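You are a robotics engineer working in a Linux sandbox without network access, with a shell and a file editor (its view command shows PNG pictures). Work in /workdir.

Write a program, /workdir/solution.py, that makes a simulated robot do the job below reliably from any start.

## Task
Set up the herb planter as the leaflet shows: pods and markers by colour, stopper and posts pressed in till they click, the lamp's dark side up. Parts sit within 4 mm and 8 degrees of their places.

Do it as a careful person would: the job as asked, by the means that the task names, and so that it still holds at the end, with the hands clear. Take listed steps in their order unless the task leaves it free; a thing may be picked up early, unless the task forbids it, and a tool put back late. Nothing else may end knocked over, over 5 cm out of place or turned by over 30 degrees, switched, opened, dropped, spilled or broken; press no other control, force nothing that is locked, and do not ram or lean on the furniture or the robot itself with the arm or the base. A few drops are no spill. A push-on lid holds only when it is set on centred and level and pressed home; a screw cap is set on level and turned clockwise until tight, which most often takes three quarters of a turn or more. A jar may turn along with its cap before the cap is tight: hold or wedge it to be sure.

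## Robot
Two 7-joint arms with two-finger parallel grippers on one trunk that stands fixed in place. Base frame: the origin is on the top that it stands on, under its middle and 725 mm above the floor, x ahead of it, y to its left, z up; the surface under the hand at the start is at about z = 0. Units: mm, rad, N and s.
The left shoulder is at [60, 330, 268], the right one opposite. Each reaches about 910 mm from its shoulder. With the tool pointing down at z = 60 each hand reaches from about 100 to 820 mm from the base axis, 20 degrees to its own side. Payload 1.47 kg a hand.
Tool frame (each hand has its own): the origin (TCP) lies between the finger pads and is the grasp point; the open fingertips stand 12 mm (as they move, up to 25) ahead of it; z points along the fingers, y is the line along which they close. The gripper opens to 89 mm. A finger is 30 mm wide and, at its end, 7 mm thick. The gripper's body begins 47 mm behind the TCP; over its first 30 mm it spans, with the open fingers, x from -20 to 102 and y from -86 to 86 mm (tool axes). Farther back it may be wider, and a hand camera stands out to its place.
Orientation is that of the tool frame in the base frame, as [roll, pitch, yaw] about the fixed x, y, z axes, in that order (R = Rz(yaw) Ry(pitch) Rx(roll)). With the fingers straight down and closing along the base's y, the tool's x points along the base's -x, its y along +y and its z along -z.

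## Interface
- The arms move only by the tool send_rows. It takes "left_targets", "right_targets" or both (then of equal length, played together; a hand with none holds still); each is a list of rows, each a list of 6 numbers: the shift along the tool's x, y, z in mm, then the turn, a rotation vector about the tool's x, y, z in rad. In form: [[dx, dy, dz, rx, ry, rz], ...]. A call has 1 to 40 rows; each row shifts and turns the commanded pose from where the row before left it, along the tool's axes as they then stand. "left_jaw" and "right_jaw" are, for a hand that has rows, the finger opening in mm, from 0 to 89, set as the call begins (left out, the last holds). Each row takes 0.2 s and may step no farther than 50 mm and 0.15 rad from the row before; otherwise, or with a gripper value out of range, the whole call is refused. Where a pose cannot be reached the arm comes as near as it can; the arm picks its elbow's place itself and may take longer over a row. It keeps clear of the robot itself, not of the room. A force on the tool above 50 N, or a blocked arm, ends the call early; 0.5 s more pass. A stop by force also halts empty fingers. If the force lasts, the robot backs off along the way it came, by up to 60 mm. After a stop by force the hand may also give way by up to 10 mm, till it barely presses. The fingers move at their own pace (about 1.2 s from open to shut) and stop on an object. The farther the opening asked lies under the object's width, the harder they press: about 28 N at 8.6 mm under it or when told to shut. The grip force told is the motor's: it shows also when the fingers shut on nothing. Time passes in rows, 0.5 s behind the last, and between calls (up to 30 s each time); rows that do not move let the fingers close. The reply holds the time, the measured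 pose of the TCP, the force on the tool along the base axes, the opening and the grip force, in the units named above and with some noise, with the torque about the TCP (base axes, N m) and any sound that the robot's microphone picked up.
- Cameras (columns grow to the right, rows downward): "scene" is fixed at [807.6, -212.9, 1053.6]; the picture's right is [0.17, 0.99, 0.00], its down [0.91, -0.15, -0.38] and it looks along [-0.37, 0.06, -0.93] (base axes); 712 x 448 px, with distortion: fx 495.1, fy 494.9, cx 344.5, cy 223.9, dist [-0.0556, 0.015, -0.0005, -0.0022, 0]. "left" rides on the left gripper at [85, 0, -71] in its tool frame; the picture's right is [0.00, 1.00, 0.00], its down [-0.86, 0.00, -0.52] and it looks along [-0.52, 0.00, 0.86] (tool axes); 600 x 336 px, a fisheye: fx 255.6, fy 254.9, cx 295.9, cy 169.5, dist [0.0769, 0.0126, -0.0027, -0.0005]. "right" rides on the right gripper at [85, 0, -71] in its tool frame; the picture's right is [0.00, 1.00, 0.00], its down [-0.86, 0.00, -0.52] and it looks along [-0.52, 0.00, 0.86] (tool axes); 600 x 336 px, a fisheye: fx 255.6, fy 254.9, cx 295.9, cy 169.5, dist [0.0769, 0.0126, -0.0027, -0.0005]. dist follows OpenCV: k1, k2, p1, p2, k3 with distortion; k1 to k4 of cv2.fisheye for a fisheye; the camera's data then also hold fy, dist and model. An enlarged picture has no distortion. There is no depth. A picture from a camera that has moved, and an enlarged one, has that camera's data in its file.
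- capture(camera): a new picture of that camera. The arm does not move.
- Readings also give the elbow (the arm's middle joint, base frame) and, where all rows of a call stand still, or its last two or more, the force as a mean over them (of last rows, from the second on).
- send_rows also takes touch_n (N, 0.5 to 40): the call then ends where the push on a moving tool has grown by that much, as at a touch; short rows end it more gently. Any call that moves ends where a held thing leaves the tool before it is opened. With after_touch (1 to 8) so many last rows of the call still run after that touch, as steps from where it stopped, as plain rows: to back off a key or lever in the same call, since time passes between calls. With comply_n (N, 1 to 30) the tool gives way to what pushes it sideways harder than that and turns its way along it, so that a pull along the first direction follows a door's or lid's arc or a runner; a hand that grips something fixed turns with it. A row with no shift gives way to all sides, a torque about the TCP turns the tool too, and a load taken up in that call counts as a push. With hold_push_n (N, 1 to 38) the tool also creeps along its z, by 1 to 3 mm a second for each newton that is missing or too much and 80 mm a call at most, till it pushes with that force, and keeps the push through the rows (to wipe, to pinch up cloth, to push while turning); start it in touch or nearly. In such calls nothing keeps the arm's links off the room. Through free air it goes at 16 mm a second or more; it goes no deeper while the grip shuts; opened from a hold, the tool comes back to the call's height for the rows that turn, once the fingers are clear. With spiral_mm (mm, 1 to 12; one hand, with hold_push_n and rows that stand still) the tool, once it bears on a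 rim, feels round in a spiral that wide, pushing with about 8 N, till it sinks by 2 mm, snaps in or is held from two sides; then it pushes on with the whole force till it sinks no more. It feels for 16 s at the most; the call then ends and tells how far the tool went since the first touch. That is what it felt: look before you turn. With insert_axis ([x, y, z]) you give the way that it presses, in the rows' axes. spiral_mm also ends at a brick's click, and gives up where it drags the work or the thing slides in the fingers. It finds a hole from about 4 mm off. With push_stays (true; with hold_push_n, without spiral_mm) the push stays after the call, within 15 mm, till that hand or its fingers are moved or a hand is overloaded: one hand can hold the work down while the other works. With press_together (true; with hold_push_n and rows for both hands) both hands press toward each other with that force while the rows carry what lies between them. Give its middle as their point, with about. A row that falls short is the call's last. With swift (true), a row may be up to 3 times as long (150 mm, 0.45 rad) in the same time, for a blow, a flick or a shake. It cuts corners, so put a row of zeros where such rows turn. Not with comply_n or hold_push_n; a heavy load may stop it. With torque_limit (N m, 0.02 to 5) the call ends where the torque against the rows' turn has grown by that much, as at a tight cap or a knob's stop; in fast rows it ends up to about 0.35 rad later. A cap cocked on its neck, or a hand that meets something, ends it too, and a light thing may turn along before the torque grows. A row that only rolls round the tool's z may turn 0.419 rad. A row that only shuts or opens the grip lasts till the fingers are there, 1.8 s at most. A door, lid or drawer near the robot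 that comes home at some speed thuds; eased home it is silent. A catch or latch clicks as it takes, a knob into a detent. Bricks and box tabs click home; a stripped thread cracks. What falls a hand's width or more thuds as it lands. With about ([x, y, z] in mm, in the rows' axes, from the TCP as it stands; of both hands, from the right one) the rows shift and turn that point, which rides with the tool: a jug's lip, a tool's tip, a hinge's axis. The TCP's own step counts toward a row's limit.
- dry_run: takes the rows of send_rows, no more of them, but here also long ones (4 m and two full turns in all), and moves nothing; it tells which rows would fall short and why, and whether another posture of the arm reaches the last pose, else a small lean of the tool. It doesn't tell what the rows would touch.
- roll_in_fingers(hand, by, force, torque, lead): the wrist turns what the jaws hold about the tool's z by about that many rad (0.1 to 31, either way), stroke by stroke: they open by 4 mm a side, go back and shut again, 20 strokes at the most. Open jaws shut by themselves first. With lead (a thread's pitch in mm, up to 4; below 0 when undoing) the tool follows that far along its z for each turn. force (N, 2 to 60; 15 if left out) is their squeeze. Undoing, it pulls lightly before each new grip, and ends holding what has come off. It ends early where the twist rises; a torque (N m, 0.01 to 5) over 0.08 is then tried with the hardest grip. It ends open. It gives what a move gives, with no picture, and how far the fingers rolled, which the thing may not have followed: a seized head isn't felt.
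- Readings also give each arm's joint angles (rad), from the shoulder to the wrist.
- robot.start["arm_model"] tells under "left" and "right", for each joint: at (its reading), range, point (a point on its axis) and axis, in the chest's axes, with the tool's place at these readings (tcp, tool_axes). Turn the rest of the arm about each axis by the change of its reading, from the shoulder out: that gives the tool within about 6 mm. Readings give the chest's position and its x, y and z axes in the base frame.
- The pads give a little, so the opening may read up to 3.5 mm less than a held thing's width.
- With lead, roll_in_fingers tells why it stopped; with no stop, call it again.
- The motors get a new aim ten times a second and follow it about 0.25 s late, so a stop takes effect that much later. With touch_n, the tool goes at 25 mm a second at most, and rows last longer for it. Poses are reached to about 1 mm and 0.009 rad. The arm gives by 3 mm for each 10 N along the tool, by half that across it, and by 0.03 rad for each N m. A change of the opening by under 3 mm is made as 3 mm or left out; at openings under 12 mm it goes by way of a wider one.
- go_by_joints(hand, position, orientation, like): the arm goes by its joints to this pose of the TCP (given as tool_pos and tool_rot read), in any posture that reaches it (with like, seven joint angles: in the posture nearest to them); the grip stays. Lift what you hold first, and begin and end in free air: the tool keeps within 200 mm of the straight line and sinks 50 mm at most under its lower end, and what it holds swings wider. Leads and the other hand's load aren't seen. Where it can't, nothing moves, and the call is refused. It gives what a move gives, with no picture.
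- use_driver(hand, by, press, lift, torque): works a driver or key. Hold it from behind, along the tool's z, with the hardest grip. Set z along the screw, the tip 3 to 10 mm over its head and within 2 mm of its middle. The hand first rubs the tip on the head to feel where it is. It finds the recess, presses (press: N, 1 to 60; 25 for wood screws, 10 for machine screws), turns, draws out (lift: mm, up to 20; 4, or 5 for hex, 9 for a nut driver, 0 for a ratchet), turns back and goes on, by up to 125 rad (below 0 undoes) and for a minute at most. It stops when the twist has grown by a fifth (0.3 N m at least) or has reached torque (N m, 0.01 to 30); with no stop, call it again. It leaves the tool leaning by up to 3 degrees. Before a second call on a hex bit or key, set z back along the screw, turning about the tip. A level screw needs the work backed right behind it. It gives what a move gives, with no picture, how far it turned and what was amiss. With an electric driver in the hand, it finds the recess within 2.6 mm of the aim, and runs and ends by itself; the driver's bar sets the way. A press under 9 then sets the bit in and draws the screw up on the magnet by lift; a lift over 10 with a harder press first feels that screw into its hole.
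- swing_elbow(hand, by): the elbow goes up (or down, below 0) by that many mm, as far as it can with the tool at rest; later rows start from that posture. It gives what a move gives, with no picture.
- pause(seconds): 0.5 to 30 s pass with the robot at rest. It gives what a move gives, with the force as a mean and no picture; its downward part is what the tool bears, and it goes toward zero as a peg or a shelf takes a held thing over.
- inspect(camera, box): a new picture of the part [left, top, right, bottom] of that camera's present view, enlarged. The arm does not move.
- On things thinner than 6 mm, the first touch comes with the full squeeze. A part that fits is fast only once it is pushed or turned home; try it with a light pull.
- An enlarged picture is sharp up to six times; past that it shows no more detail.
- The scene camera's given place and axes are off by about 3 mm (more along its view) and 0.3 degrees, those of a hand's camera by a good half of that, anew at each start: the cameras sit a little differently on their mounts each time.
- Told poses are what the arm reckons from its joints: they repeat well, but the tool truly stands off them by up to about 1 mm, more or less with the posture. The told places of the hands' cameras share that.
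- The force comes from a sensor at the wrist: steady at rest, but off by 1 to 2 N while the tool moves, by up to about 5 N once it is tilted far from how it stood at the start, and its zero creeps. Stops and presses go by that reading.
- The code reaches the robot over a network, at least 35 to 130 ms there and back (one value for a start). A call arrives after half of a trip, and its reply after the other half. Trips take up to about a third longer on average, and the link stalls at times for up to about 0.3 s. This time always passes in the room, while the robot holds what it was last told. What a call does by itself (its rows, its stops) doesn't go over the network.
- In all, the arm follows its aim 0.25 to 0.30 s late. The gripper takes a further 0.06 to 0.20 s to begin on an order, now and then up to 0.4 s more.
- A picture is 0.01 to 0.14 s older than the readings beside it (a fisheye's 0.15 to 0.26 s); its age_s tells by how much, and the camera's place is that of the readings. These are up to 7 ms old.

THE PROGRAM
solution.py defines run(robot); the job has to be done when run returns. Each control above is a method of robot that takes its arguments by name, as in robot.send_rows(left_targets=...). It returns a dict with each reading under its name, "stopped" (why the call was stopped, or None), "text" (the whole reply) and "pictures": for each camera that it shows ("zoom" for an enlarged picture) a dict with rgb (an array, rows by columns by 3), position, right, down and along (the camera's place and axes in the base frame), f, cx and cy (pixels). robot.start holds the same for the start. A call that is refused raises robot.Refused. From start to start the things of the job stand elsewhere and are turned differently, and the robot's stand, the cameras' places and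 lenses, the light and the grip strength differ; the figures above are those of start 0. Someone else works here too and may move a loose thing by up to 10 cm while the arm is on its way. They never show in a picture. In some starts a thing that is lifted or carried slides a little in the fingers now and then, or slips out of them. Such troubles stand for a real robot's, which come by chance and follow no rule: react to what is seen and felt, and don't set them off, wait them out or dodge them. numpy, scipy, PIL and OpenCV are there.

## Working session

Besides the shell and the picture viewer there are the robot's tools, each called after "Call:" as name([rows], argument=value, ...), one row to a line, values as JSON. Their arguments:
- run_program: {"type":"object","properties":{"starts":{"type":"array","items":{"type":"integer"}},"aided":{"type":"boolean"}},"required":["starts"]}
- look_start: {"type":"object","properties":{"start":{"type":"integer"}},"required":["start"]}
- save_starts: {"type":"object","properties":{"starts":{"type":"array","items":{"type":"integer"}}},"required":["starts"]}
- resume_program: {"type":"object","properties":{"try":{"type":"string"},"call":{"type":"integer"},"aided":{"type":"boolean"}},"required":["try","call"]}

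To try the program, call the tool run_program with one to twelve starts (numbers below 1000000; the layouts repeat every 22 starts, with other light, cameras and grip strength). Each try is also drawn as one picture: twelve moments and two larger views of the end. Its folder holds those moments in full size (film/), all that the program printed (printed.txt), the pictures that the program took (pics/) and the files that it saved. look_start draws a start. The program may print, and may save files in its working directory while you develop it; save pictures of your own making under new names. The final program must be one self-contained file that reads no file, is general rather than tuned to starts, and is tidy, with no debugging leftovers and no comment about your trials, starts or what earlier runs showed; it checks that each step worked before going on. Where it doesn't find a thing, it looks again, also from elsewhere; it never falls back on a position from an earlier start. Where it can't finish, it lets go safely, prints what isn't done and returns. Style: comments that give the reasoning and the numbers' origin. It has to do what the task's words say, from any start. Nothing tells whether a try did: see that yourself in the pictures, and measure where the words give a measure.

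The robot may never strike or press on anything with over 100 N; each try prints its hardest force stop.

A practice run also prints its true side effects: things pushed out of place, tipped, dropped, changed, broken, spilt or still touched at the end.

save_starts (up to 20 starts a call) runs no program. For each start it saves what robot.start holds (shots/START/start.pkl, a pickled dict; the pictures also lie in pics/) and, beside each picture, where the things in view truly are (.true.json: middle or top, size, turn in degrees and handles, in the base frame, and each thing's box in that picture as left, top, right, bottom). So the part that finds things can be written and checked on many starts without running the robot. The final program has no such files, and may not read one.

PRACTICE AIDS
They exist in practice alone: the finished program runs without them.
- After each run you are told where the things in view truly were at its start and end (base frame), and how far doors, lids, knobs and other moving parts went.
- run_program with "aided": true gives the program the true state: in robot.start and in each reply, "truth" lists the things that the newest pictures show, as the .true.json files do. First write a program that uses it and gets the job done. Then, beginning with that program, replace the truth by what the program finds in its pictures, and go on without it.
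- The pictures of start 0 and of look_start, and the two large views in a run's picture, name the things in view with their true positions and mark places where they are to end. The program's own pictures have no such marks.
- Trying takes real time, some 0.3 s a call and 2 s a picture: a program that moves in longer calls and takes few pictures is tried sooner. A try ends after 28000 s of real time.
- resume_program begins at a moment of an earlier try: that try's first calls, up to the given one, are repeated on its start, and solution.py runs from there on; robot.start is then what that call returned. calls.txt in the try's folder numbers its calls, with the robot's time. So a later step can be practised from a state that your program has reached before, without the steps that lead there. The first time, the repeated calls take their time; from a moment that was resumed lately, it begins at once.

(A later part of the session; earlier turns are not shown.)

Call:
run_program(starts=[120,121,122,124,125,126], aided=true)

```text
start 120: the program ran to its end; ended at 995 s after 796 calls; force stops 0; side effects: none; picture: runs/023_start120/film.png
truly, at the start (base frame, mm): herb planter middle [535.0, 12.0, 42.0], turned 89.0 degrees; seed basket middle [488.0, -322.0, 34.0], turned 129.0 degrees; green seed pod middle [460.0, -221.0, 36.0], turned 89.0 degrees; seedling dome middle [658.0, 304.0, 31.0], turned 55.0 degrees; green herb marker middle [409.0, 315.0, 52.0], turned 89.0 degrees; seed basket middle [335.0, -373.0, 22.0], turned 166.0 degrees; purple seed pod middle [484.0, 201.0, 36.0], turned 87.0 degrees; seedling dome middle [649.0, 77.0, 31.0], turned -75.0 degrees; purple herb marker middle [533.0, 312.0, 52.0], turned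 89.0 degrees; seed basket middle [626.0, -124.0, 34.0], turned -102.0 degrees; red seed pod middle [563.0, -198.0, 36.0], turned 26.0 degrees; seedling dome middle [611.0, 217.0, 31.0], turned -90.0 degrees; red herb marker middle [471.0, 314.0, 52.0], turned 89.0 degrees; grow lamp middle [416.0, 15.0, 59.0], turned 89.0 degrees; filler stopper middle [437.0, 265.0, 22.0], turned 89.0 degrees; lamp post middle [381.0, -164.0, 79.0], turned 89.0 degrees
truly, at the end (base frame, mm): herb planter middle [534.0, 12.0, 42.0], turned 88.0 degrees; seed basket middle [545.0, -58.0, 62.0], turned 151.0 degrees; green seed pod middle [546.0, -58.0, 68.0], turned 96.0 degrees; seedling dome middle [547.0, 12.0, 91.0], turned -24.0 degrees; green herb marker middle [504.0, -22.0, 80.0], turned -92.0 degrees; seed basket middle [550.0, 83.0, 62.0], turned 120.0 degrees; purple seed pod middle [548.0, 12.0, 68.0], turned 107.0 degrees; seedling dome middle [550.0, 82.0, 91.0], turned -108.0 degrees; purple herb marker middle [506.0, 48.0, 80.0], turned 88.0 degrees; seed basket middle [548.0, 12.0, 62.0], turned -74.0 degrees; red seed pod middle [550.0, 83.0, 68.0], turned 54.0 degrees; seedling dome middle [545.0, -58.0, 91.0], turned -146.0 degrees; red herb marker middle [509.0, 118.0, 80.0], turned 88.0 degrees; grow lamp middle [512.0, 14.0, 167.0], turned 88.0 degrees; filler stopper middle [552.0, -117.0, 74.0], turned -59.0 degrees; lamp post middle [508.0, -121.0, 107.0], turned 123.0 degrees
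Setback: test drop.
Setback: test drop.
Setback: test drop.
Setback: test drop.
Setback: the post cannot be taken from where it was found.

start 121: the program ran to its end; ended at 1433 s after 1058 calls; force stops 0; side effects: none; picture: runs/023_start121/film.png
truly, at the start (base frame, mm): herb planter middle [530.0, 64.0, 42.0], turned 88.0 degrees; seed basket middle [507.0, -246.0, 34.0], turned -158.0 degrees; green seed pod middle [475.0, -164.0, 36.0], turned -93.0 degrees; seedling dome middle [639.0, 83.0, 31.0], turned 131.0 degrees; green herb marker middle [405.0, 367.0, 52.0], turned 88.0 degrees; seed basket middle [404.0, -290.0, 28.0], turned -173.0 degrees; purple seed pod middle [483.0, 279.0, 36.0], turned 23.0 degrees; seedling dome middle [650.0, 185.0, 31.0], turned -151.0 degrees; purple herb marker middle [529.0, 364.0, 52.0], turned 88.0 degrees; seed basket middle [378.0, -167.0, 34.0], turned 88.0 degrees; red seed pod middle [558.0, -174.0, 36.0], turned -164.0 degrees; seedling dome middle [671.0, 358.0, 27.0], turned 70.0 degrees; red herb marker middle [467.0, 366.0, 52.0], turned 88.0 degrees; grow lamp middle [410.0, 67.0, 59.0], turned 88.0 degrees; filler stopper middle [432.0, 317.0, 22.0], turned 88.0 degrees; lamp post middle [375.0, -112.0, 79.0], turned 88.0 degrees
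truly, at the end (base frame, mm): herb planter middle [530.0, 63.0, 42.0], turned 88.0 degrees; seed basket middle [541.0, -7.0, 62.0], turned -145.0 degrees; green seed pod middle [541.0, -6.0, 68.0], turned -68.0 degrees; seedling dome middle [542.0, 64.0, 91.0], turned 88.0 degrees; green herb marker middle [498.0, 29.0, 80.0], turned -92.0 degrees; seed basket middle [545.0, 134.0, 62.0], turned -50.0 degrees; purple seed pod middle [543.0, 63.0, 68.0], turned 31.0 degrees; seedling dome middle [540.0, -7.0, 91.0], turned 172.0 degrees; purple herb marker middle [501.0, 99.0, 80.0], turned -92.0 degrees; seed basket middle [542.0, 63.0, 62.0], turned 58.0 degrees; red seed pod middle [544.0, 133.0, 68.0], turned -136.0 degrees; seedling dome middle [544.0, 133.0, 91.0], turned 9.0 degrees; red herb marker middle [503.0, 170.0, 80.0], turned -92.0 degrees; grow lamp middle [410.0, 67.0, 59.0], turned 88.0 degrees; filler stopper middle [432.0, 316.0, 22.0], turned 88.0 degrees; lamp post middle [375.0, -112.0, 79.0], turned 88.0 degrees
Setback: test drop.
Setback: test drop.
Setback: no red marker is to be found.
Setback: no red marker is to be found.
Setback: no red marker is to be found.
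Setback: no red marker is to be found.
Setback: no red marker is to be found.
Setback: no red marker is to be found.
Setback: no red marker is to be found.
Setback: no red marker is to be found.
GAVE UP red marker

start 122: the program ran to its end; ended at 690 s after 590 calls; force stops 0; side effects: none; picture: runs/023_start122/film.png
truly, at the start (base frame, mm): herb planter middle [540.0, -69.0, 42.0], turned 135.0 degrees; seed basket middle [676.0, -368.0, 34.0], turned -22.0 degrees; green seed pod middle [656.0, -257.0, 36.0], turned 69.0 degrees; seedling dome middle [567.0, 60.0, 31.0], turned 65.0 degrees; green herb marker middle [233.0, 48.0, 52.0], turned 135.0 degrees; seed basket middle [791.0, -389.0, 22.0], turned -162.0 degrees; purple seed pod middle [349.0, 23.0, 36.0], turned 135.0 degrees; seedling dome middle [407.0, 91.0, 31.0], turned 57.0 degrees; purple herb marker middle [320.0, 136.0, 52.0], turned 135.0 degrees; seed basket middle [605.0, -337.0, 34.0], turned 135.0 degrees; red seed pod middle [740.0, -231.0, 36.0], turned -84.0 degrees; seedling dome middle [484.0, 128.0, 31.0], turned 147.0 degrees; red herb marker middle [277.0, 92.0, 52.0], turned 135.0 degrees; grow lamp middle [456.0, -154.0, 59.0], turned 135.0 degrees; filler stopper middle [289.0, 33.0, 22.0], turned 135.0 degrees; lamp post middle [562.0, -302.0, 79.0], turned 135.0 degrees
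truly, at the end (base frame, mm): herb planter middle [540.0, -69.0, 42.0], turned 135.0 degrees; seed basket middle [599.0, -109.0, 62.0], turned 28.0 degrees; green seed pod middle [599.0, -108.0, 68.0], turned 93.0 degrees; seedling dome middle [500.0, -10.0, 91.0], turned 19.0 degrees; green herb marker middle [281.0, 50.0, 15.0], turned -40.0 degrees; seed basket middle [500.0, -11.0, 62.0], turned -103.0 degrees; purple seed pod middle [550.0, -60.0, 68.0], turned 137.0 degrees; seedling dome middle [599.0, -109.0, 91.0], turned 81.0 degrees; purple herb marker middle [321.0, 136.0, 52.0], turned 135.0 degrees; seed basket middle [549.0, -59.0, 62.0], turned 29.0 degrees; red seed pod middle [501.0, -11.0, 68.0], turned -28.0 degrees; seedling dome middle [549.0, -59.0, 91.0], turned 82.0 degrees; red herb marker middle [276.0, 92.0, 52.0], turned 155.0 degrees; grow lamp middle [456.0, -154.0, 59.0], turned 135.0 degrees; filler stopper middle [289.0, 33.0, 22.0], turned 135.0 degrees; lamp post middle [562.0, -302.0, 79.0], turned 135.0 degrees
Setback: test drop.
Setback: test drop.
Setback: the green marker cannot be taken from where it was found.
Setback: the green marker cannot be taken from where it was found.
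Setback: the green marker cannot be taken from where it was found.
Setback: the green marker cannot be taken from where it was found.
Setback: the green marker cannot be taken from where it was found.
Setback: the green marker cannot be taken from where it was found.
Setback: the green marker cannot be taken from where it was found.
Setback: the green marker cannot be taken from where it was found.
GAVE UP green marker

start 124: the program ran to its end; ended at 803 s after 627 calls; force stops 0; side effects: none; picture: runs/023_start124/film.png
truly, at the start (base frame, mm): herb planter middle [530.0, -150.0, 42.0], turned 90.0 degrees; seed basket middle [462.0, -511.0, 28.0], turned -146.0 degrees; green seed pod middle [460.0, -385.0, 36.0], turned 90.0 degrees; seedling dome middle [660.0, 194.0, 25.0], turned 90.0 degrees; green herb marker middle [396.0, 150.0, 52.0], turned 90.0 degrees; seed basket middle [344.0, -512.0, 27.0], turned 146.0 degrees; purple seed pod middle [480.0, 42.0, 36.0], turned 68.0 degrees; seedling dome middle [636.0, 28.0, 31.0], turned -64.0 degrees; purple herb marker middle [520.0, 150.0, 52.0], turned 90.0 degrees; seed basket middle [405.0, -392.0, 34.0], turned 97.0 degrees; red seed pod middle [588.0, -388.0, 36.0], turned -79.0 degrees; seedling dome middle [667.0, -165.0, 26.0], turned 26.0 degrees; red herb marker middle [458.0, 150.0, 52.0], turned 90.0 degrees; grow lamp middle [410.0, -150.0, 59.0], turned 90.0 degrees; filler stopper middle [425.0, 100.0, 22.0], turned 90.0 degrees; lamp post middle [380.0, -330.0, 79.0], turned 90.0 degrees
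truly, at the end (base frame, mm): herb planter middle [529.0, -150.0, 42.0], turned 90.0 degrees; seed basket middle [542.0, -149.0, 62.0], turned -86.0 degrees; green seed pod middle [543.0, -220.0, 68.0], turned 102.0 degrees; seedling dome middle [541.0, -150.0, 91.0], turned 6.0 degrees; green herb marker middle [498.0, -186.0, 80.0], turned 90.0 degrees; seed basket middle [542.0, -220.0, 62.0], turned -149.0 degrees; purple seed pod middle [542.0, -149.0, 68.0], turned 22.0 degrees; seedling dome middle [543.0, -221.0, 91.0], turned -53.0 degrees; purple herb marker middle [446.0, -118.0, 15.0], turned 155.0 degrees; seed basket middle [541.0, -80.0, 62.0], turned 154.0 degrees; red seed pod middle [541.0, -81.0, 68.0], turned -63.0 degrees; seedling dome middle [542.0, -80.0, 91.0], turned 86.0 degrees; red herb marker middle [458.0, 150.0, 52.0], turned 90.0 degrees; grow lamp middle [410.0, -150.0, 59.0], turned 90.0 degrees; filler stopper middle [425.0, 100.0, 22.0], turned 90.0 degrees; lamp post middle [380.0, -330.0, 79.0], turned 90.0 degrees
Setback: test drop.
Setback: the purple marker cannot be taken from where it was found.
Setback: the purple marker cannot be taken from where it was found.
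Setback: the purple marker cannot be taken from where it was found.
Setback: the purple marker cannot be taken from where it was found.
Setback: the purple marker cannot be taken from where it was found.
Setback: the purple marker cannot be taken from where it was found.
Setback: the purple marker cannot be taken from where it was found.
Setback: the purple marker cannot be taken from where it was found.
GAVE UP purple marker

start 125: the program ran to its end; ended at 498 s after 407 calls; force stops 0; side effects: none; picture: runs/023_start125/film.png
truly, at the start (base frame, mm): herb planter middle [552.0, -156.0, 42.0], turned 135.0 degrees; seed basket middle [643.0, -454.0, 34.0], turned -25.0 degrees; green seed pod middle [653.0, -371.0, 36.0], turned -164.0 degrees; seedling dome middle [648.0, -61.0, 26.0], turned -61.0 degrees; green herb marker middle [245.0, -38.0, 52.0], turned 135.0 degrees; seed basket middle [734.0, -511.0, 22.0], turned -105.0 degrees; purple seed pod middle [382.0, -31.0, 36.0], turned -24.0 degrees; seedling dome middle [404.0, 117.0, 31.0], turned -74.0 degrees; purple herb marker middle [332.0, 49.0, 52.0], turned 135.0 degrees; seed basket middle [696.0, -139.0, 34.0], turned -163.0 degrees; red seed pod middle [759.0, -243.0, 36.0], turned -109.0 degrees; seedling dome middle [434.0, 13.0, 31.0], turned 150.0 degrees; red herb marker middle [288.0, 6.0, 52.0], turned 135.0 degrees; grow lamp middle [467.0, -240.0, 59.0], turned 135.0 degrees; filler stopper middle [301.0, -53.0, 22.0], turned 135.0 degrees; lamp post middle [573.0, -389.0, 79.0], turned 135.0 degrees
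truly, at the end (base frame, mm): herb planter middle [552.0, -156.0, 42.0], turned 135.0 degrees; seed basket middle [610.0, -196.0, 62.0], turned 2.0 degrees; green seed pod middle [610.0, -196.0, 68.0], turned -143.0 degrees; seedling dome middle [648.0, -61.0, 26.0], turned -61.0 degrees; green herb marker middle [245.0, -38.0, 52.0], turned 135.0 degrees; seed basket middle [510.0, -97.0, 62.0], turned -39.0 degrees; purple seed pod middle [381.0, -120.0, 30.0], turned -132.0 degrees; seedling dome middle [404.0, 117.0, 31.0], turned -74.0 degrees; purple herb marker middle [332.0, 49.0, 52.0], turned 135.0 degrees; seed basket middle [560.0, -146.0, 62.0], turned -169.0 degrees; red seed pod middle [759.0, -243.0, 36.0], turned -109.0 degrees; seedling dome middle [434.0, 13.0, 31.0], turned 150.0 degrees; red herb marker middle [289.0, 6.0, 52.0], turned 135.0 degrees; grow lamp middle [467.0, -240.0, 59.0], turned 135.0 degrees; filler stopper middle [301.0, -53.0, 22.0], turned 135.0 degrees; lamp post middle [573.0, -389.0, 79.0], turned 135.0 degrees
Setback: test drop.
Setback: the purple pod cannot be taken from where it was found.
Setback: the purple pod cannot be taken from where it was found.
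Setback: the purple pod cannot be taken from where it was found.
Setback: the purple pod cannot be taken from where it was found.
Setback: the purple pod is no longer where it was.
Setback: the purple pod cannot be taken from where it was found.
Setback: the purple pod is no longer where it was.
Setback: the purple pod cannot be taken from where it was found.
GAVE UP purple pod

start 126: the program ran to its end; ended at 1008 s after 632 calls; force stops 0; side effects: none; picture: runs/023_start126/film.png
truly, at the start (base frame, mm): herb planter middle [530.0, -50.0, 42.0], turned 90.0 degrees; seed basket middle [501.0, -425.0, 22.0], turned -159.0 degrees; green seed pod middle [460.0, -285.0, 36.0], turned 90.0 degrees; seedling dome middle [335.0, 244.0, 26.0], turned -146.0 degrees; green herb marker middle [396.0, 250.0, 52.0], turned 90.0 degrees; seed basket middle [424.0, -406.0, 28.0], turned -40.0 degrees; purple seed pod middle [497.0, 180.0, 36.0], turned 69.0 degrees; seedling dome middle [644.0, 222.0, 31.0], turned 155.0 degrees; purple herb marker middle [520.0, 250.0, 52.0], turned 90.0 degrees; seed basket middle [373.0, -302.0, 34.0], turned 64.0 degrees; red seed pod middle [571.0, -318.0, 36.0], turned -41.0 degrees; seedling dome middle [626.0, -69.0, 31.0], turned -2.0 degrees; red herb marker middle [458.0, 250.0, 52.0], turned 90.0 degrees; grow lamp middle [410.0, -50.0, 59.0], turned 90.0 degrees; filler stopper middle [425.0, 200.0, 22.0], turned 90.0 degrees; lamp post middle [380.0, -230.0, 79.0], turned 90.0 degrees
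truly, at the end (base frame, mm): 
Setback: test drop.
Setback: the dome does not go in.
Setback: the dome does not go in.
Setback: the dome does not go in.
Setback: the dome does not go in.
Setback: the dome does not go in.
Setback: the dome does not go in.
Setback: the dome does not go in.
Setback: the dome does not go in.
Setback: the dome does not go in.
GAVE UP dome
```

```bash
cd /workdir; echo == 121; grep -E 'DROP|again|measure|TROUBLE| plan |down|grip|load' runs/023_start121/log.txt | grep -B3 -A3 'DROP marker' | cut -c1-170; echo == 126; sed -n '/DROP/,$p' runs/023_start126/log.txt | grep -v -E 'ease|planter|=====' | cut -c1-170 | head -32; echo == 125; sed -n '/DROP/,$p' runs/023_start125/log.txt | grep -E 'DROP|measure|shove|>>' | cut -c1-150; for s in 122 124; do sed -n '/DROP marker/,$p' runs/023_start$s/log.txt | grep -E 'DROP|shove' | head -3; done
```

```text
== 121
436 574s measure red marker s0.76/85 moved [ 0.66 -0.07 0. ] T[ 0.2 -0.1 0. ] tilt 0/0 dyaw 0.8
442 581s grip 5.90 27.20 [0. 0.3 0.1]
446 590s load s0.62/71 change 4.53 was T[0.2 0.8 3.1] tilt 0/1 dyaw 0.2 now T[-0.1 0.8 -1.4] tilt 0/1 dyaw 0.2
447 592s DROP marker [502.83 168.74 136.5 ]
449 594s TROUBLE test drop
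461 601s again MISSED red herb marker [502.0, 169.0, 80.0]; post [391. 267. 79.] t0.0; missing red marker
527 697s TROUBLE no red marker is to be found
== 126
226 291s DROP dome [ 565.41 -106.79 138. ]
228 293s TROUBLE test drop
240 300s again dome e24 tilt 64/20; stopper e1 tilt 17/0; dome e9 tilt 14/180; post [386. 149. 79.] t0.0
251 322s measure dome s0.70/283 moved [-0.26 -1.35 -0.01] T[ 0. -0.4 -0.5] tilt 0/0
251 322s plan left 0.44 [644.04 221.64 48.29] [ 0. 0. -1.] 70 direct
256 329s measure dome s0.70/424 moved [ 0.06 -0.03 -0. ] T[ 0.1 -0.4 -0.5] tilt 0/0
263 336s last s0.69/141 [-0. 0.03 -0.26]
264 338s grip 50.50 26.80 [-0.5 0.1 0.3]
268 343s load s0.96/62 change 0.18 was T[-0.3 -0.1 0.3] tilt 0/0 now T[-0.4 -0.2 0.3] tilt 0/0
273 349s down 0.00 0.21 True [-0.1 -0.4 0.7] T[-0.1 -0.3 -0.4] tilt 0/0
287 367s check s0.90/101 [-0.26 -0.67 -0.7 ] 0.01 T[-0.6 -0.3 -0.1] tilt 0/0
299 382s measure dome s0.55/282 moved [-1.28 1.29 -4.67] T[-0.2 -0.8 4.3] tilt 7/180
299 382s plan right 0.62 [ 673.73 -104.11 40.99] [ 0.11 0.02 -0.99] 70 direct
308 395s measure dome s0.57/423 moved [ 0.03 -0.01 -0.33] T[-0.2 -0.8 4. ] tilt 0/180
313 401s last s0.60/141 [0.04 0.46 0.2 ]
314 402s grip 51.30 27.90 [-0.2 0.1 0.3]
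318 408s load s0.67/65 change 0.31 was T[-0. -0.8 4.9] tilt 0/180 now T[ 0.1 -0.7 4.7] tilt 0/180
323 412s down 0.00 23.76 True [0.2 0. 1.8] T[0.2 0. 4.7] tilt 0/180
325 430s >> the right tool went since the first touch: [0.2, 0.9, -0.3]
329 434s spiral 23.76 [0.3 0.1 1.4] [ 0.82 0.27 23.76]
332 453s >> the right tool went since the first touch: [0.2, 0.5, -0.5]
336 456s spiral 23.46 [0.2 0.4 1.1] [ 1.38 1.35 23.46]
340 460s TROUBLE the dome does not go in
349 465s again dome e24 tilt 64/20; stopper e1 tilt 17/0; dome e4 tilt 0/179; post [386. 149. 79.] t0.0
352 472s load s0.66/65 change 0.25 was T[-0.7 -0.4 4.4] tilt 0/179 now T[-0.6 -0.3 4.2] tilt 0/179
358 477s down 0.00 23.38 True [0.3 0.3 1.8] T[-0.3 -0.4 4.4] tilt 0/179
360 495s >> the right tool went since the first touch: [-0.1, 0.5, -0.4]
364 499s spiral 23.18 [0.4 0.1 1.1] [ 0.99 0.91 23.19]
367 518s >> the right tool went since the first touch: [0.6, 0.5, -0.5]
371 522s spiral 22.78 [ 0.3 -0.1 1.2] [ 1.29 1.14 22.79]
375 525s TROUBLE the dome does not go in
384 530s again dome e24 tilt 64/20; stopper e1 tilt 17/0; dome e3 tilt 1/180; post [386. 149. 79.] t0.0
== 125
170 222s DROP pod [443.69 -58.12 141.6 ]
201 252s measure purple pod s0.46/117 moved [0.34 0.48 0.72] T[ 0.5 -1. 0.6] tilt 95/90
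201 252s shove inf None
229 288s measure purple pod s0.45/115 moved [-0.16 0.11 0.28] T[ 0.4 -0.9 0.8] tilt 93/90
229 288s shove inf None
257 323s measure purple pod s0.45/114 moved [-0.12 -0.26 -0.41] T[ 0.2 -1.1 0.4] tilt 96/90
257 323s shove inf None
285 356s measure purple pod s0.46/117 moved [0.28 0.05 0.14] T[ 0.5 -1.1 0.6] tilt 94/90
285 356s shove inf None
313 390s measure purple pod s0.11/30 moved [ 15.09 -48.03 -1.33] T[ 15.6 -49.1 -0.8] tilt 91/90
345 422s measure purple pod s0.61/113 moved [-0.07 0.5 0.83] T[ 0.6 -1.3 0.5] tilt 93/90
345 422s shove inf None
372 456s measure purple pod s0.36/49 moved [ 22.42 -38.69 -1.24] T[ 23. -40. -0.7] tilt 99/90
404 487s measure purple pod s0.61/113 moved [0.02 0.59 0.96] T[ 0.7 -1.5 0.6] tilt 93/90
404 487s shove inf None
391 494s DROP marker [258.05 44.35 158.8 ]
419 523s shove inf None
443 547s shove inf None
417 559s DROP marker [510.76 -79.92 176.7 ]
470 630s shove inf None
492 653s shove inf None
```

```bash
cd /workdir && wc -l src/*.py && cat build.sh && cat src/g_job.py
```

```text
    18 src/a_head.py
   165 src/b_geometry.py
   189 src/c_models.py
   436 src/d_vision.py
   276 src/e_arm.py
   357 src/f_planner.py
   489 src/g_job.py
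  1930 total
#!/bin/bash
cd /workdir
if [ "$1" = final ]; then cat src/[a-z]_*.py | grep -v '#DEV' > solution.py; else cat src/[a-z]_*.py dev/wrap.py $1 > solution.py; fi
python3 -c "import solution" && wc -l solution.py
# ---------------------------------------------------------------------------------------- the job

ATTEMPTS = 9  # at each step


class Job:
    def __init__(self, robot):
        self.robot = robot
        self.arms = [Arm(robot, side) for side in ("left", "right")]
        self.scene_error = np.eye(4)
        self.world = self.planner = None
        self.steps = []
        self.origin = None  # the seat from which the part in the hand was taken

    # ---- pictures

    def scene_view(self, frame):
        picture = self.robot.inspect(camera="scene", box=[int(v) for v in frame])["pictures"]["zoom"]
        return View(picture, self.scene_error, sum((arm.solids(arm.joints, arm.tool) for arm in self.arms), Solids()))

    def whole_scene(self):
        height, width = np.shape(self.robot.start["pictures"]["scene"]["rgb"])[:2]
        return self.scene_view([0, 0, width - 1, height - 1])

    def scene_tiles(self):
        """Overlapping views, each about 600 mm wide, of the table within the arms' reach."""
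        plain = View(self.robot.start["pictures"]["scene"], np.eye(4), Solids())
        places = self.world.work_area()
        pixels = plain.pixels(places[plain.border(places) > 0])
        whole = np.array(plain.image.shape[1::-1]) - 1
        size = whole * min(1.0, 600 / plain.pixel_size(self.world.planter.middle) / whole[0])
        overlap = 0.17 * size[0]
        last = np.clip(pixels.max(0) - size, 0, whole - size)
        first = np.minimum(pixels.min(0), last)
        counts = np.ceil((last - first) / (size - overlap)).astype(int) + 1
        corners = np.array(list(itertools.product(*map(np.linspace, first, last, counts))))
        return [self.scene_view([*corner, *(corner + size)]) for corner in corners
                if (np.abs(pixels - corner - size / 2) < (size - overlap) / 2).all(1).any()]

    def hand_view(self, arm, points, settled=False):
        """An enlarged picture of the points from the arm's camera."""
        if not settled:  # the picture is up to 0.26 s older than the pose told with it
            arm.read(self.robot.pause(seconds=0.6))
        lens = self.robot.start["pictures"][arm.side]
        local = apply(inverse(arm.tool @ arm.camera), points)
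        off_axis = np.arctan2(norm(local[:, :2], axis=1), local[:, 2])[:, None]
        pixels = lens["f"] * off_axis * (1 + lens["dist"][0] * off_axis ** 2) * unit(local[:, :2])
        # Beyond 200 pixels from the middle the fisheye's picture is stretched too much when it is flattened.
        pixels = np.clip(np.clip(pixels, -200, 200) + [lens["cx"], lens["cy"]], 12, np.shape(lens["rgb"])[1::-1] - np.array(13))
        frame = [int(v) for v in (*(pixels.min(0) - 12), *(pixels.max(0) + 12))]
        picture = self.robot.inspect(camera=arm.side, box=frame)["pictures"]["zoom"]
        return View(picture, arm.mount_error, gripper(round(arm.opening))[0].moved(arm.tool))

    def close_up(self, arm, thing, margin, settled=False):
        points = apply(thing.pose, thing.shape.points[::5])
        return self.hand_view(arm, np.vstack([points + shift for shift in radial(around(6), margin)]), settled)

    # ---- moving about

    def go(self, arm, goal, opening=None):
        """Takes the hand to `goal` on a free path, after the other arm has gone to its rest."""
        for other in self.arms:
            if other is not arm and goal is not arm.rest:
                self.park(other)
        route = self.planner.route(arm, goal, opening or 0)
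        if route is None:
            log('noroute', arm.side, arm.joints, arm.aim[:3, 3], goal[:3, 3], goal[:3, 2], arm.posture(goal)); pickle.dump((arm.side, arm.aim, goal, opening), open(f'noroute{SPY.n}.pkl', 'wb')); log('nr', views=[self.whole_scene()])  #DEV
            raise Trouble(f"no free path for the {arm.side} hand")
        arm.travel(*route, opening)

    def park(self, arm):
        if arm.aim is not arm.rest:
            self.go(arm, arm.rest)

    def view_from_near(self, thing, margin, preference=lambda sight: 0.0):
        """Takes a free hand to where it sees the thing well, and returns its view; None if there is no such place."""
        choice = self.planner.viewpoint([arm for arm in self.arms if not arm.load], thing, preference)
        if not choice.arm:
            return None
        with self.planner.trying(choice):
            self.go(choice.arm, choice.tool, WIDE)
        return self.close_up(choice.arm, thing, margin)

    def views_from_two_sides(self, part):
        """One picture cannot tell a part's height; two can, if they are taken some 45 degrees apart."""
        first = self.view_from_near(part, 25)
        if first is None:
            raise Trouble(f"no view of the {part.kind.name}")
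        second = self.view_from_near(part, 25, lambda sight: 3 * max(0.0, 0.8 - angle(sight, first.eye - part.middle)))
        return [first, second or first]

    def slanting_views(self, part):
        """Two views of a part on the planter, at right angles to each other: any lean shows in one of them."""
        views = []

        def preference(sight):
            alike = sum(abs(np.cos(heading(sight) - heading(view.eye - part.middle))) for view in views)
            return 3 * max(0.0, 0.75 - angle(sight, Z)) + 1.5 * alike ** 2

        for _ in range(2):
            view = self.view_from_near(part, 25, preference)
            if view is None:
                raise Trouble(f"no view of the {part.kind.name}")
            views.append(view)
        arm = next(arm for arm in self.arms if arm.aim is not arm.rest)
        self.measure_planter(arm)
        return views

    # ---- finding things

    def survey(self):
        """Finds everything, reads the leaflet, and learns how the cameras truly sit."""
        for arm in self.arms:  # nothing is known yet, so the hands first rise above whatever may stand there
            arm.move(shifted(arm.aim, max(0.0, arm.rest[2, 3] - arm.aim[2, 3]) * Z), step=48)
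            here, rest = Step(arm.aim, arm.joints), Step(arm.rest, arm.posture(arm.rest))
            arm.travel([here], arm.across(here, rest), [rest])
        world = find_world(self.whole_scene())
        if world is None:
            raise Trouble("the planter is not to be seen")
        self.world, self.planner = world, Planner(world, self.arms)
        for arm in self.arms:
            self.calibrate_hand(arm)
            self.park(arm)
        whole, *tiles = scene = [self.whole_scene(), *self.scene_tiles()]
        self.scene_error, _ = calibrate(scene, world.planter.pose, Solids(), [3, 3, 5] + [0.005] * 3,
                                        [0.3] * 3 + [0.001] * 3)
        for thing in (world.board, world.leaflet):
            thing.pose = Fit(thing.shape, thing.pose, scene, world.planter.solids, STANDING, reach=14).pose
        world.search(tiles)
        log('survey', report(self), self.scene_error[:3, 3], views=scene)  #DEV
        self.sweep(whole.eye)
        herbs = read_leaflet(world.leaflet, whole)
        if herbs is None:
            panel = Thing(PATCH, world.leaflet.pose @ pose([105, 48, 0]))
            herbs = read_leaflet(world.leaflet, self.view_from_near(panel, 0) or whole)
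        log('leaflet', herbs)  #DEV
        if herbs is None:
            raise Trouble("the leaflet cannot be read")
        self.planner.unseen = Solids()
        self.steps = leaflet_steps(world.planter, herbs)

    def calibrate_hand(self, arm):
        """Seen with the wrist at three rolls, the planter stays in one place only if the camera's place is right."""
        world, rolls, views = self.world, (-1.4, 0.0, 1.4), []
        choice = self.planner.viewpoint([arm], world.planter, rolls=rolls)
        if choice.arm:
            for roll in rolls:
                self.go(arm, choice.tool @ pose(R=turn(roll * Z)), WIDE)
                views.append(self.close_up(arm, world.planter, 10))
            rough = Fit(PLANTER, world.planter.pose, views, Solids(), STANDING, reach=14).pose
            mount_error, T = calibrate(views, rough, world.solids(world.planter), [1.7] * 3 + [0.003] * 3, STANDING)
            shares = [Fit(PLANTER, T, [view], Solids(), UNMOVED).share for view in views]
            log('calib', arm.side, mount_error[:3, 3], np.array(shares), vs_truth(Thing(PLANTER, T)))  #DEV
            if min(shares) < 0.35:
                raise Trouble("the planter is not where it was seen")
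            arm.mount_error, world.planter.pose = mount_error, T

    def look_again(self):
        """After trouble: finds out what the hands still hold and where everything is now."""
        for arm in self.arms:
            if arm.load and not self.still_holds(arm):
                self.world.dropped.add(arm.load.kind)
                self.world.forget(arm.load)
                arm.load = None
                arm.move(backed(arm.aim, 30), WIDER_TO_GRASP[0] + GRIPS[self.world.vanished[-1].kind][0])
            self.park(arm)
        whole, tiles = self.whole_scene(), self.scene_tiles()
        self.world.update(whole, tiles, [arm.load for arm in self.arms])
        log('again', report(self), views=[whole, *tiles])  #DEV
        self.sweep(whole.eye)

    def sweep(self, scene_eye):
        """Seeks missing parts with the hand cameras: first where they were last and where the scene camera is blind."""
        world = self.world
        places = world.work_area()
        places = places[world.solids().distances(places).min(0) > 5]
        urge = (1 + 10.0 * world.solids().hide(places, scene_eye)) * np.exp(np.minimum(world.board.margin(places), 0) / 100)
        for part in world.vanished[-1:]:
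            urge += 30 * np.exp(-norm((places - part.middle)[:, :2], axis=1) / 80)
        neighbours = norm(places[:, None] - places, axis=2) < 80
        for _ in range(14):
            if not any(map(world.missing, KIT)):
                break
            best = np.argmax(neighbours @ urge)
            urge[neighbours[best]] *= 0.3
            view = self.view_from_near(Thing(PATCH, pose(places[best] * [1, 1, 0])), 40)
            if view:
                world.search([view])
                log('sweep', places[best], report(self), views=[view])  #DEV
                urge[(view.border(places) > 40) & ~(world.solids() + view.robot_solids).hide(places, view.eye)] *= 0.2

    def measure(self, part, views):
        """Updates a loose part's pose from hand views of where it was last seen."""
        world, kind, others = self.world, part.kind, self.world.solids(part)
        steps = np.arange(-30, 31, kind.grain)
        pixels = views[0].pixels(apply(part.pose, kind.spot) + np.array(list(itertools.product(steps, steps, [0]))))
        found = world.anyhow(kind, views, pixels, others)
        if len(views) > 1 and kind in world.dropped:  # it may have come to rest on anything
            anywhere = best_fit(kind, [(0, part.pose), (0, found.pose)], views, others, FREE)
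            found = anywhere if anywhere.merit > found.merit + 0.1 * found.samples else found
        log('measure', kind.name, found, 'moved', found.middle - part.middle, vs_truth(found), views=views)  #DEV
        if found.share < DOUBTFUL:
            world.forget(part)
            raise Trouble(f"the {kind.name} is no longer where it was")
        turned = found.pose[:3, 0] @ part.pose[:3, 0] < 0  # its outline is the same from both sides
        part.shape, part.pose = found.shape, found.pose @ pose(R=turn(turned * np.pi * Z))

    def measure_planter(self, arm):
        """The planter is light, and each part that goes in may shift it a little."""
        planter = self.world.planter
        views = [self.close_up(arm, planter, 5, settled=True)]
        found = Fit(PLANTER, planter.pose, views, self.world.solids(planter), UNMOVED)
        log('planter', found, found.middle - planter.middle, vs_truth(found), views=views)  #DEV
        if found.samples >= 20:
            if found.share < LIKELY:
                raise Trouble("the planter is no longer where it was")
            self.world.move_planter(found.pose)

    # ---- taking a part

    def fetch(self, seat):
        """Picks up a part for the seat. Returns the arm that has it and the seat to take it to."""
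        world, studied = self.world, {}
        parts = [part for part in world.parts if part.kind is seat.kind and not part.seat]
        parts = [part for part in parts if norm((part.middle - seat.pose[:3, 3])[:2]) < 45] or parts  # in the way
        if not parts:
            raise Trouble(f"no {seat.kind.name} is to be found")

        def needs_study(part):
            return part not in studied and (part.tilt > 0.02 or part.kind in world.dropped)

        part = min(parts, key=lambda part: part.tilt)
        for _ in range(7):
            if needs_study(part):
                studied[part] = self.views_from_two_sides(part)
                self.measure(part, studied[part])
            choice = self.planner.next_move(parts, seat)
            if not choice.arm:
                if part.shape is part.kind:
                    self.shove(part)
                raise Trouble(f"the {seat.kind.name} cannot be taken from where it was found")
            arm, (part, target, grip, opening) = choice.arm, choice.detail
            log('plan', arm.side, choice.cost, choice.tool[:3, 3], choice.tool[:3, 2], opening, 'direct' if target is seat else 'STAGE')  #DEV
            if needs_study(part):
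                continue
            with self.planner.trying(choice):
                self.go(arm, backed(choice.tool, STAND_OFF), opening)
                planned = Thing(part.shape, part.pose)
                self.measure(part, [self.close_up(arm, part, 25), *studied.get(part, [])])
                change = rotvec(part.pose[:3, :3] @ planned.pose[:3, :3].T)
                if part.kind.is_round:
                    change = swing(planned.pose[:3, 2], part.pose[:3, 2])
                if norm(part.middle - planned.middle) < 5 and norm(change) < 0.12:  # else the grasp is planned anew
                    self.grasp(arm, part, grip, pose(part.middle, turn(change)) @ shifted(choice.tool, -planned.middle))
                    return arm, target
        raise Trouble(f"the {seat.kind.name} does not stay in its place")

    def shove(self, part):
        """Pushes a part out of a gap with the shut fingers. It may turn or roll, so it has to be sought anew."""
        choice = self.planner.shove(part)
        log('shove', choice.cost, choice.detail)  #DEV
        if choice.arm:
            arm = choice.arm
            self.planner.failed.append(choice)  # should it be needed again, it has not worked
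            self.go(arm, shifted(choice.tool, STAND_OFF * Z), 0)
            arm.set_fingers(0)
            if not arm.move(choice.tool, touch_n=5)["stopped"]:
                arm.move(shifted(choice.tool, choice.detail), touch_n=5)
                part.pose = shifted(part.pose, arm.tool[:3, 3] - choice.tool[:3, 3])
                self.world.forget(part)
                arm.move(shifted(arm.aim, -6 * unit(choice.detail)))
            arm.move(shifted(arm.aim, STAND_OFF * Z), step=20)

    def grasp(self, arm, part, grip, tool):
        world, kind, width = self.world, part.kind, grip.width

        def give_up(reason):
            arm.move(backed(tool, STAND_OFF), step=20)
            raise Trouble(reason)

        arm.move(backed(tool, 45))
        if arm.move(tool, touch_n=7)["stopped"]:
            give_up(f"the fingers met something beside the {kind.name}")
        arm.settle(tool, [10 * Z])
        view = self.close_up(arm, part, 10)
        last_look = Fit(part.shape, part.pose, [view], world.solids(part), UNMOVED)
        log('last', last_look, last_look.middle - part.middle, views=[view])  #DEV
        if last_look.share < 0.25 and last_look.samples >= 24:
            give_up(f"the {kind.name} is not between the fingers")
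        arm.set_fingers(max(0, width - 12))  # 8.6 mm under its width give the full squeeze
        log('grip', arm.opening, arm.squeeze, arm.force)  #DEV
        if not -4.5 < arm.opening - width < 2:
            arm.set_fingers(width + WIDER_TO_RELEASE)
            give_up(f"the fingers did not close on the {kind.name}")
        shift = self.planner.way_out(part)
        in_holder = part.shape is not kind
        self.origin = Seat(kind, world.board, inverse(world.board.pose) @ part.pose, 20.0 * in_holder * (kind is not LAMP))
        if in_holder:
            world.empty_holders.append(self.origin)
        # The pads centre the part and turn it square to themselves, which undoes some of the hand's error.
        error = inverse(arm.tool) @ tool
        error = pose(error[:3, 3] * [1, 0, 1], turn(rotvec(error[:3, :3]) * Y))
        arm.load, arm.load_pose, part.shape = part, error @ inverse(grip.tool), kind
        if shift.any():
            arm.move(shifted(tool, shift + 0.7 * Z), step=6)
        if arm.move(shifted(tool, shift + 35 * Z), step=12)["stopped"]:
            raise Trouble(f"the {kind.name} did not come up")

    def still_holds(self, arm):
        arm.read(self.robot.pause(seconds=0.6))
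        return arm.squeeze > 8 and arm.opening > 1.5

    def measure_load(self, arm):
        """Updates the pose of the part in the fingers, and tells whether it has slid."""
        part, kind = arm.load, arm.load.kind
        if not self.still_holds(arm):
            raise Trouble(f"the {kind.name} has slipped out")
        view = self.close_up(arm, part, 20, settled=True)
        found = find_in_fingers(kind, part.pose, backed(arm.tool, -12), view)
        change = norm(apply(found.pose, kind.points) - apply(part.pose, kind.points), axis=1).max()
        log('load', found, 'change', change, 'was', vs_truth(part), 'now', vs_truth(found), views=[view])  #DEV
        part.pose, arm.load_pose = found.pose, inverse(arm.tool) @ found.pose
        return change > 4

    # ---- putting it in

    def carry(self, arm, wanted):
        """Brings the part over the wanted seat or, if it cannot go in as it is held, over a free spot.

        Returns that seat and the part's pose in it at which to let go.
        """
        part, planner = arm.load, self.planner
        for _ in range(3):
            for seat in (wanted, *planner.stands(part), self.origin):
                choice = planner.place(arm, Grip(inverse(arm.load_pose), round(arm.opening)), seat, planner.obstacles(arm))
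                if choice.arm:
                    break
            else:
                raise Trouble(f"no way to put the {part.kind.name} down")
            with planner.trying(choice):
                self.go(arm, shifted(choice.tool, (seat.depth + OVER_SEAT - choice.detail[2, 3]) * Z))
            if not self.measure_load(arm):
                break
        return seat, choice.detail

    def insert(self, arm, seat, end):
        """Lowers the part into the seat by feel, till it has the pose `end` there, and lets go."""
        part, clicks, width = arm.load, arm.clicks, round(arm.opening)

        def tool_at(height):
            return shifted(seat.pose @ end @ inverse(arm.load_pose), (height - end[2, 3]) * Z)

        def height():
            return part.pose[2, 3] - seat.pose[2, 3]

        def line_up(height):
            arm.move(tool_at(height), step=10)
            arm.settle(tool_at(height), apply(arm.load_pose, np.outer([-0.45, 0.45], part.kind.size * X)))

        def lower():
            """Down to where a sliding part is let go, else till it bears; the arm gives by 2 mm under 7 N."""
            way = (end[2, 3] or -7) - height()
            return arm.move(shifted(arm.aim, way * Z), step=3, touch_n=7 if seat.depth else 3)["stopped"]

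        def caught():
            """A part that bears when it is over half way in is home, and has only slid in the fingers."""
            return height() > max(0.45 * seat.depth or 8, end[2, 3] + 2.5)

        on_planter = seat.on is self.world.planter
        if on_planter:
            self.measure_planter(arm)
        line_up(seat.depth + 5)
        bears = lower()
        log('down', end[2, 3], height(), bears is not None, arm.force, vs_truth(part))  #DEV
        for _ in range(1 + (part.kind is DOME)):  # a dome can catch twice, on the pod and on the basket
            if seat.depth and caught() and self.still_holds(arm):
                arm.feel_for_hole()
                log('spiral', height(), arm.force, (inverse(seat.pose) @ part.pose)[:3, 3])  #DEV
                if part.kind is DOME and not caught():  # let go off centre, it tips into the well
                    line_up(4)
                bears = lower()
        try:
            if self.still_holds(arm):
                if on_planter:
                    self.measure_planter(arm)
                if not (bears or end[2, 3]) or caught() and height() > seat.depth - 11:
                    raise Trouble(f"the {part.kind.name} does not go in")
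                if seat.clicks and arm.clicks == clicks:
                    arm.press_till_click()
                    log('press', height(), arm.force, vs_truth(part))  #DEV
        except Trouble:
            arm.move(tool_at(seat.depth + OVER_SEAT), step=10)
            raise
        seat.awaits_click = seat.clicks and arm.clicks == clicks
        arm.load, part.pose = None, seat.pose
        if on_planter:
            part.seat, seat.part = seat, part
        arm.set_fingers(width + WIDER_TO_RELEASE)
        arm.move(backed(arm.aim, STAND_OFF), step=20)

    def press(self, seat):
        """Presses on the part in the seat with shut fingers: till it clicks, or just lightly to free a jam.

        Tells whether its top was found as low as it should be.
        """
        choice = self.planner.press(seat)
        if not choice.arm:
            raise Trouble(f"no way to press the {seat.kind.name}")
        arm, clicks = choice.arm, choice.arm.clicks
        with self.planner.trying(choice):
            self.go(arm, shifted(choice.tool, (seat.depth + 10) * Z), 0)
            arm.set_fingers(0)
            arm.move(shifted(choice.tool, -3 * Z), step=3, touch_n=6)
            low_enough = apart(arm.tool, choice.tool) < 4
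            if seat.awaits_click and low_enough and arm.clicks == clicks:
                arm.press_till_click()
            log('fingerpress', arm.tool[2, 3] - choice.tool[2, 3], arm.force)  #DEV
            arm.move(shifted(choice.tool, STAND_OFF * Z), step=20)
        seat.awaits_click &= arm.clicks == clicks
        return low_enough

    def sits_right(self, seat, views):
        """Whether the views show the part home, with a margin to the 4 mm and 8 degrees that are allowed."""
        part = seat.part
        under = [other for other in self.world.parts if part.kind is DOME and norm(other.middle - part.middle) < 35]
        found = find_in_seat(part.kind, seat.pose, views, self.world.solids(part, *under))
        off = inverse(seat.pose) @ found.pose
        turned = angle(off[:3, 2], Z) if part.kind.is_round else norm(rotvec(off[:3, :3]))
        log('check', found, off[:3, 3], turned, vs_truth(Thing(part.kind, seat.pose)), views=views)  #DEV
        right = found.share > DOUBTFUL and norm(off[:3, 3]) < 3.2 and turned < 0.1
        part.pose = seat.pose if right else found.pose
        return right

    def fill(self, seat):
        """Does one step of the leaflet, and checks it."""
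        log('=====', seat.kind.name)  #DEV
        for _ in range(4):  # the part may have to be put down and taken anew on the way
            if not seat.part:
                holding = [(arm, seat) for arm in self.arms if arm.load]
                arm, target = holding[0] if holding else self.fetch(seat)
                self.insert(arm, *self.carry(arm, target))
                one_look_tells = seat.part and not seat.awaits_click and seat.kind is not DOME  # a dome is too faint
                if one_look_tells and self.sits_right(seat, [self.close_up(arm, seat.part, 15)]):
                    return
        part = seat.part
        if not part:
            raise Trouble(f"the {seat.kind.name} cannot be held so that it goes in")
        right = self.sits_right(seat, self.slanting_views(part))
        if seat.awaits_click or part.pose[2, 3] > seat.pose[2, 3] + 2:
            low_enough = self.press(seat)
            right = self.sits_right(seat, self.slanting_views(part)) and low_enough
        if seat.clicks and not seat.awaits_click:  # what has clicked is home, and a pull would lift the planter
            part.pose = seat.pose
        elif not right:  # it is taken up again like any loose part
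            part.seat = seat.part = None
            self.world.dropped.add(part.kind)
            raise Trouble(f"the {part.kind.name} does not sit right")
        elif seat.awaits_click:
            raise Trouble(f"the {part.kind.name} has not clicked")

    def withdraw(self):
        """Puts back what a hand still holds, and takes the hands away."""
        for arm in self.arms:
            if arm.load and self.still_holds(arm):
                self.insert(arm, *self.carry(arm, self.origin))
            self.park(arm)

    def insist(self, step, *arguments):
        """Runs a step, after trouble again with a new look round; tells whether it came to its end."""
        for attempt in range(ATTEMPTS):
            try:
                if attempt and self.steps:
                    self.look_again()
                step(*arguments)
                return True
            except (Trouble, self.robot.Refused) as trouble:
                print(f"Setback: {trouble}.")
                log('TROUBLE', trouble)  #DEV
        return False


def run(robot):
    job = Job(robot)
    if not job.insist(job.survey):
        print("Not done: all steps, as the things could not be made out.")
        return
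    left = list(itertools.dropwhile(lambda seat: job.insist(job.fill, seat), job.steps))
    job.insist(job.withdraw)
    print(f"Not done: {', '.join(seat.kind.name for seat in left)}." if left else "The planter is set up.")
```

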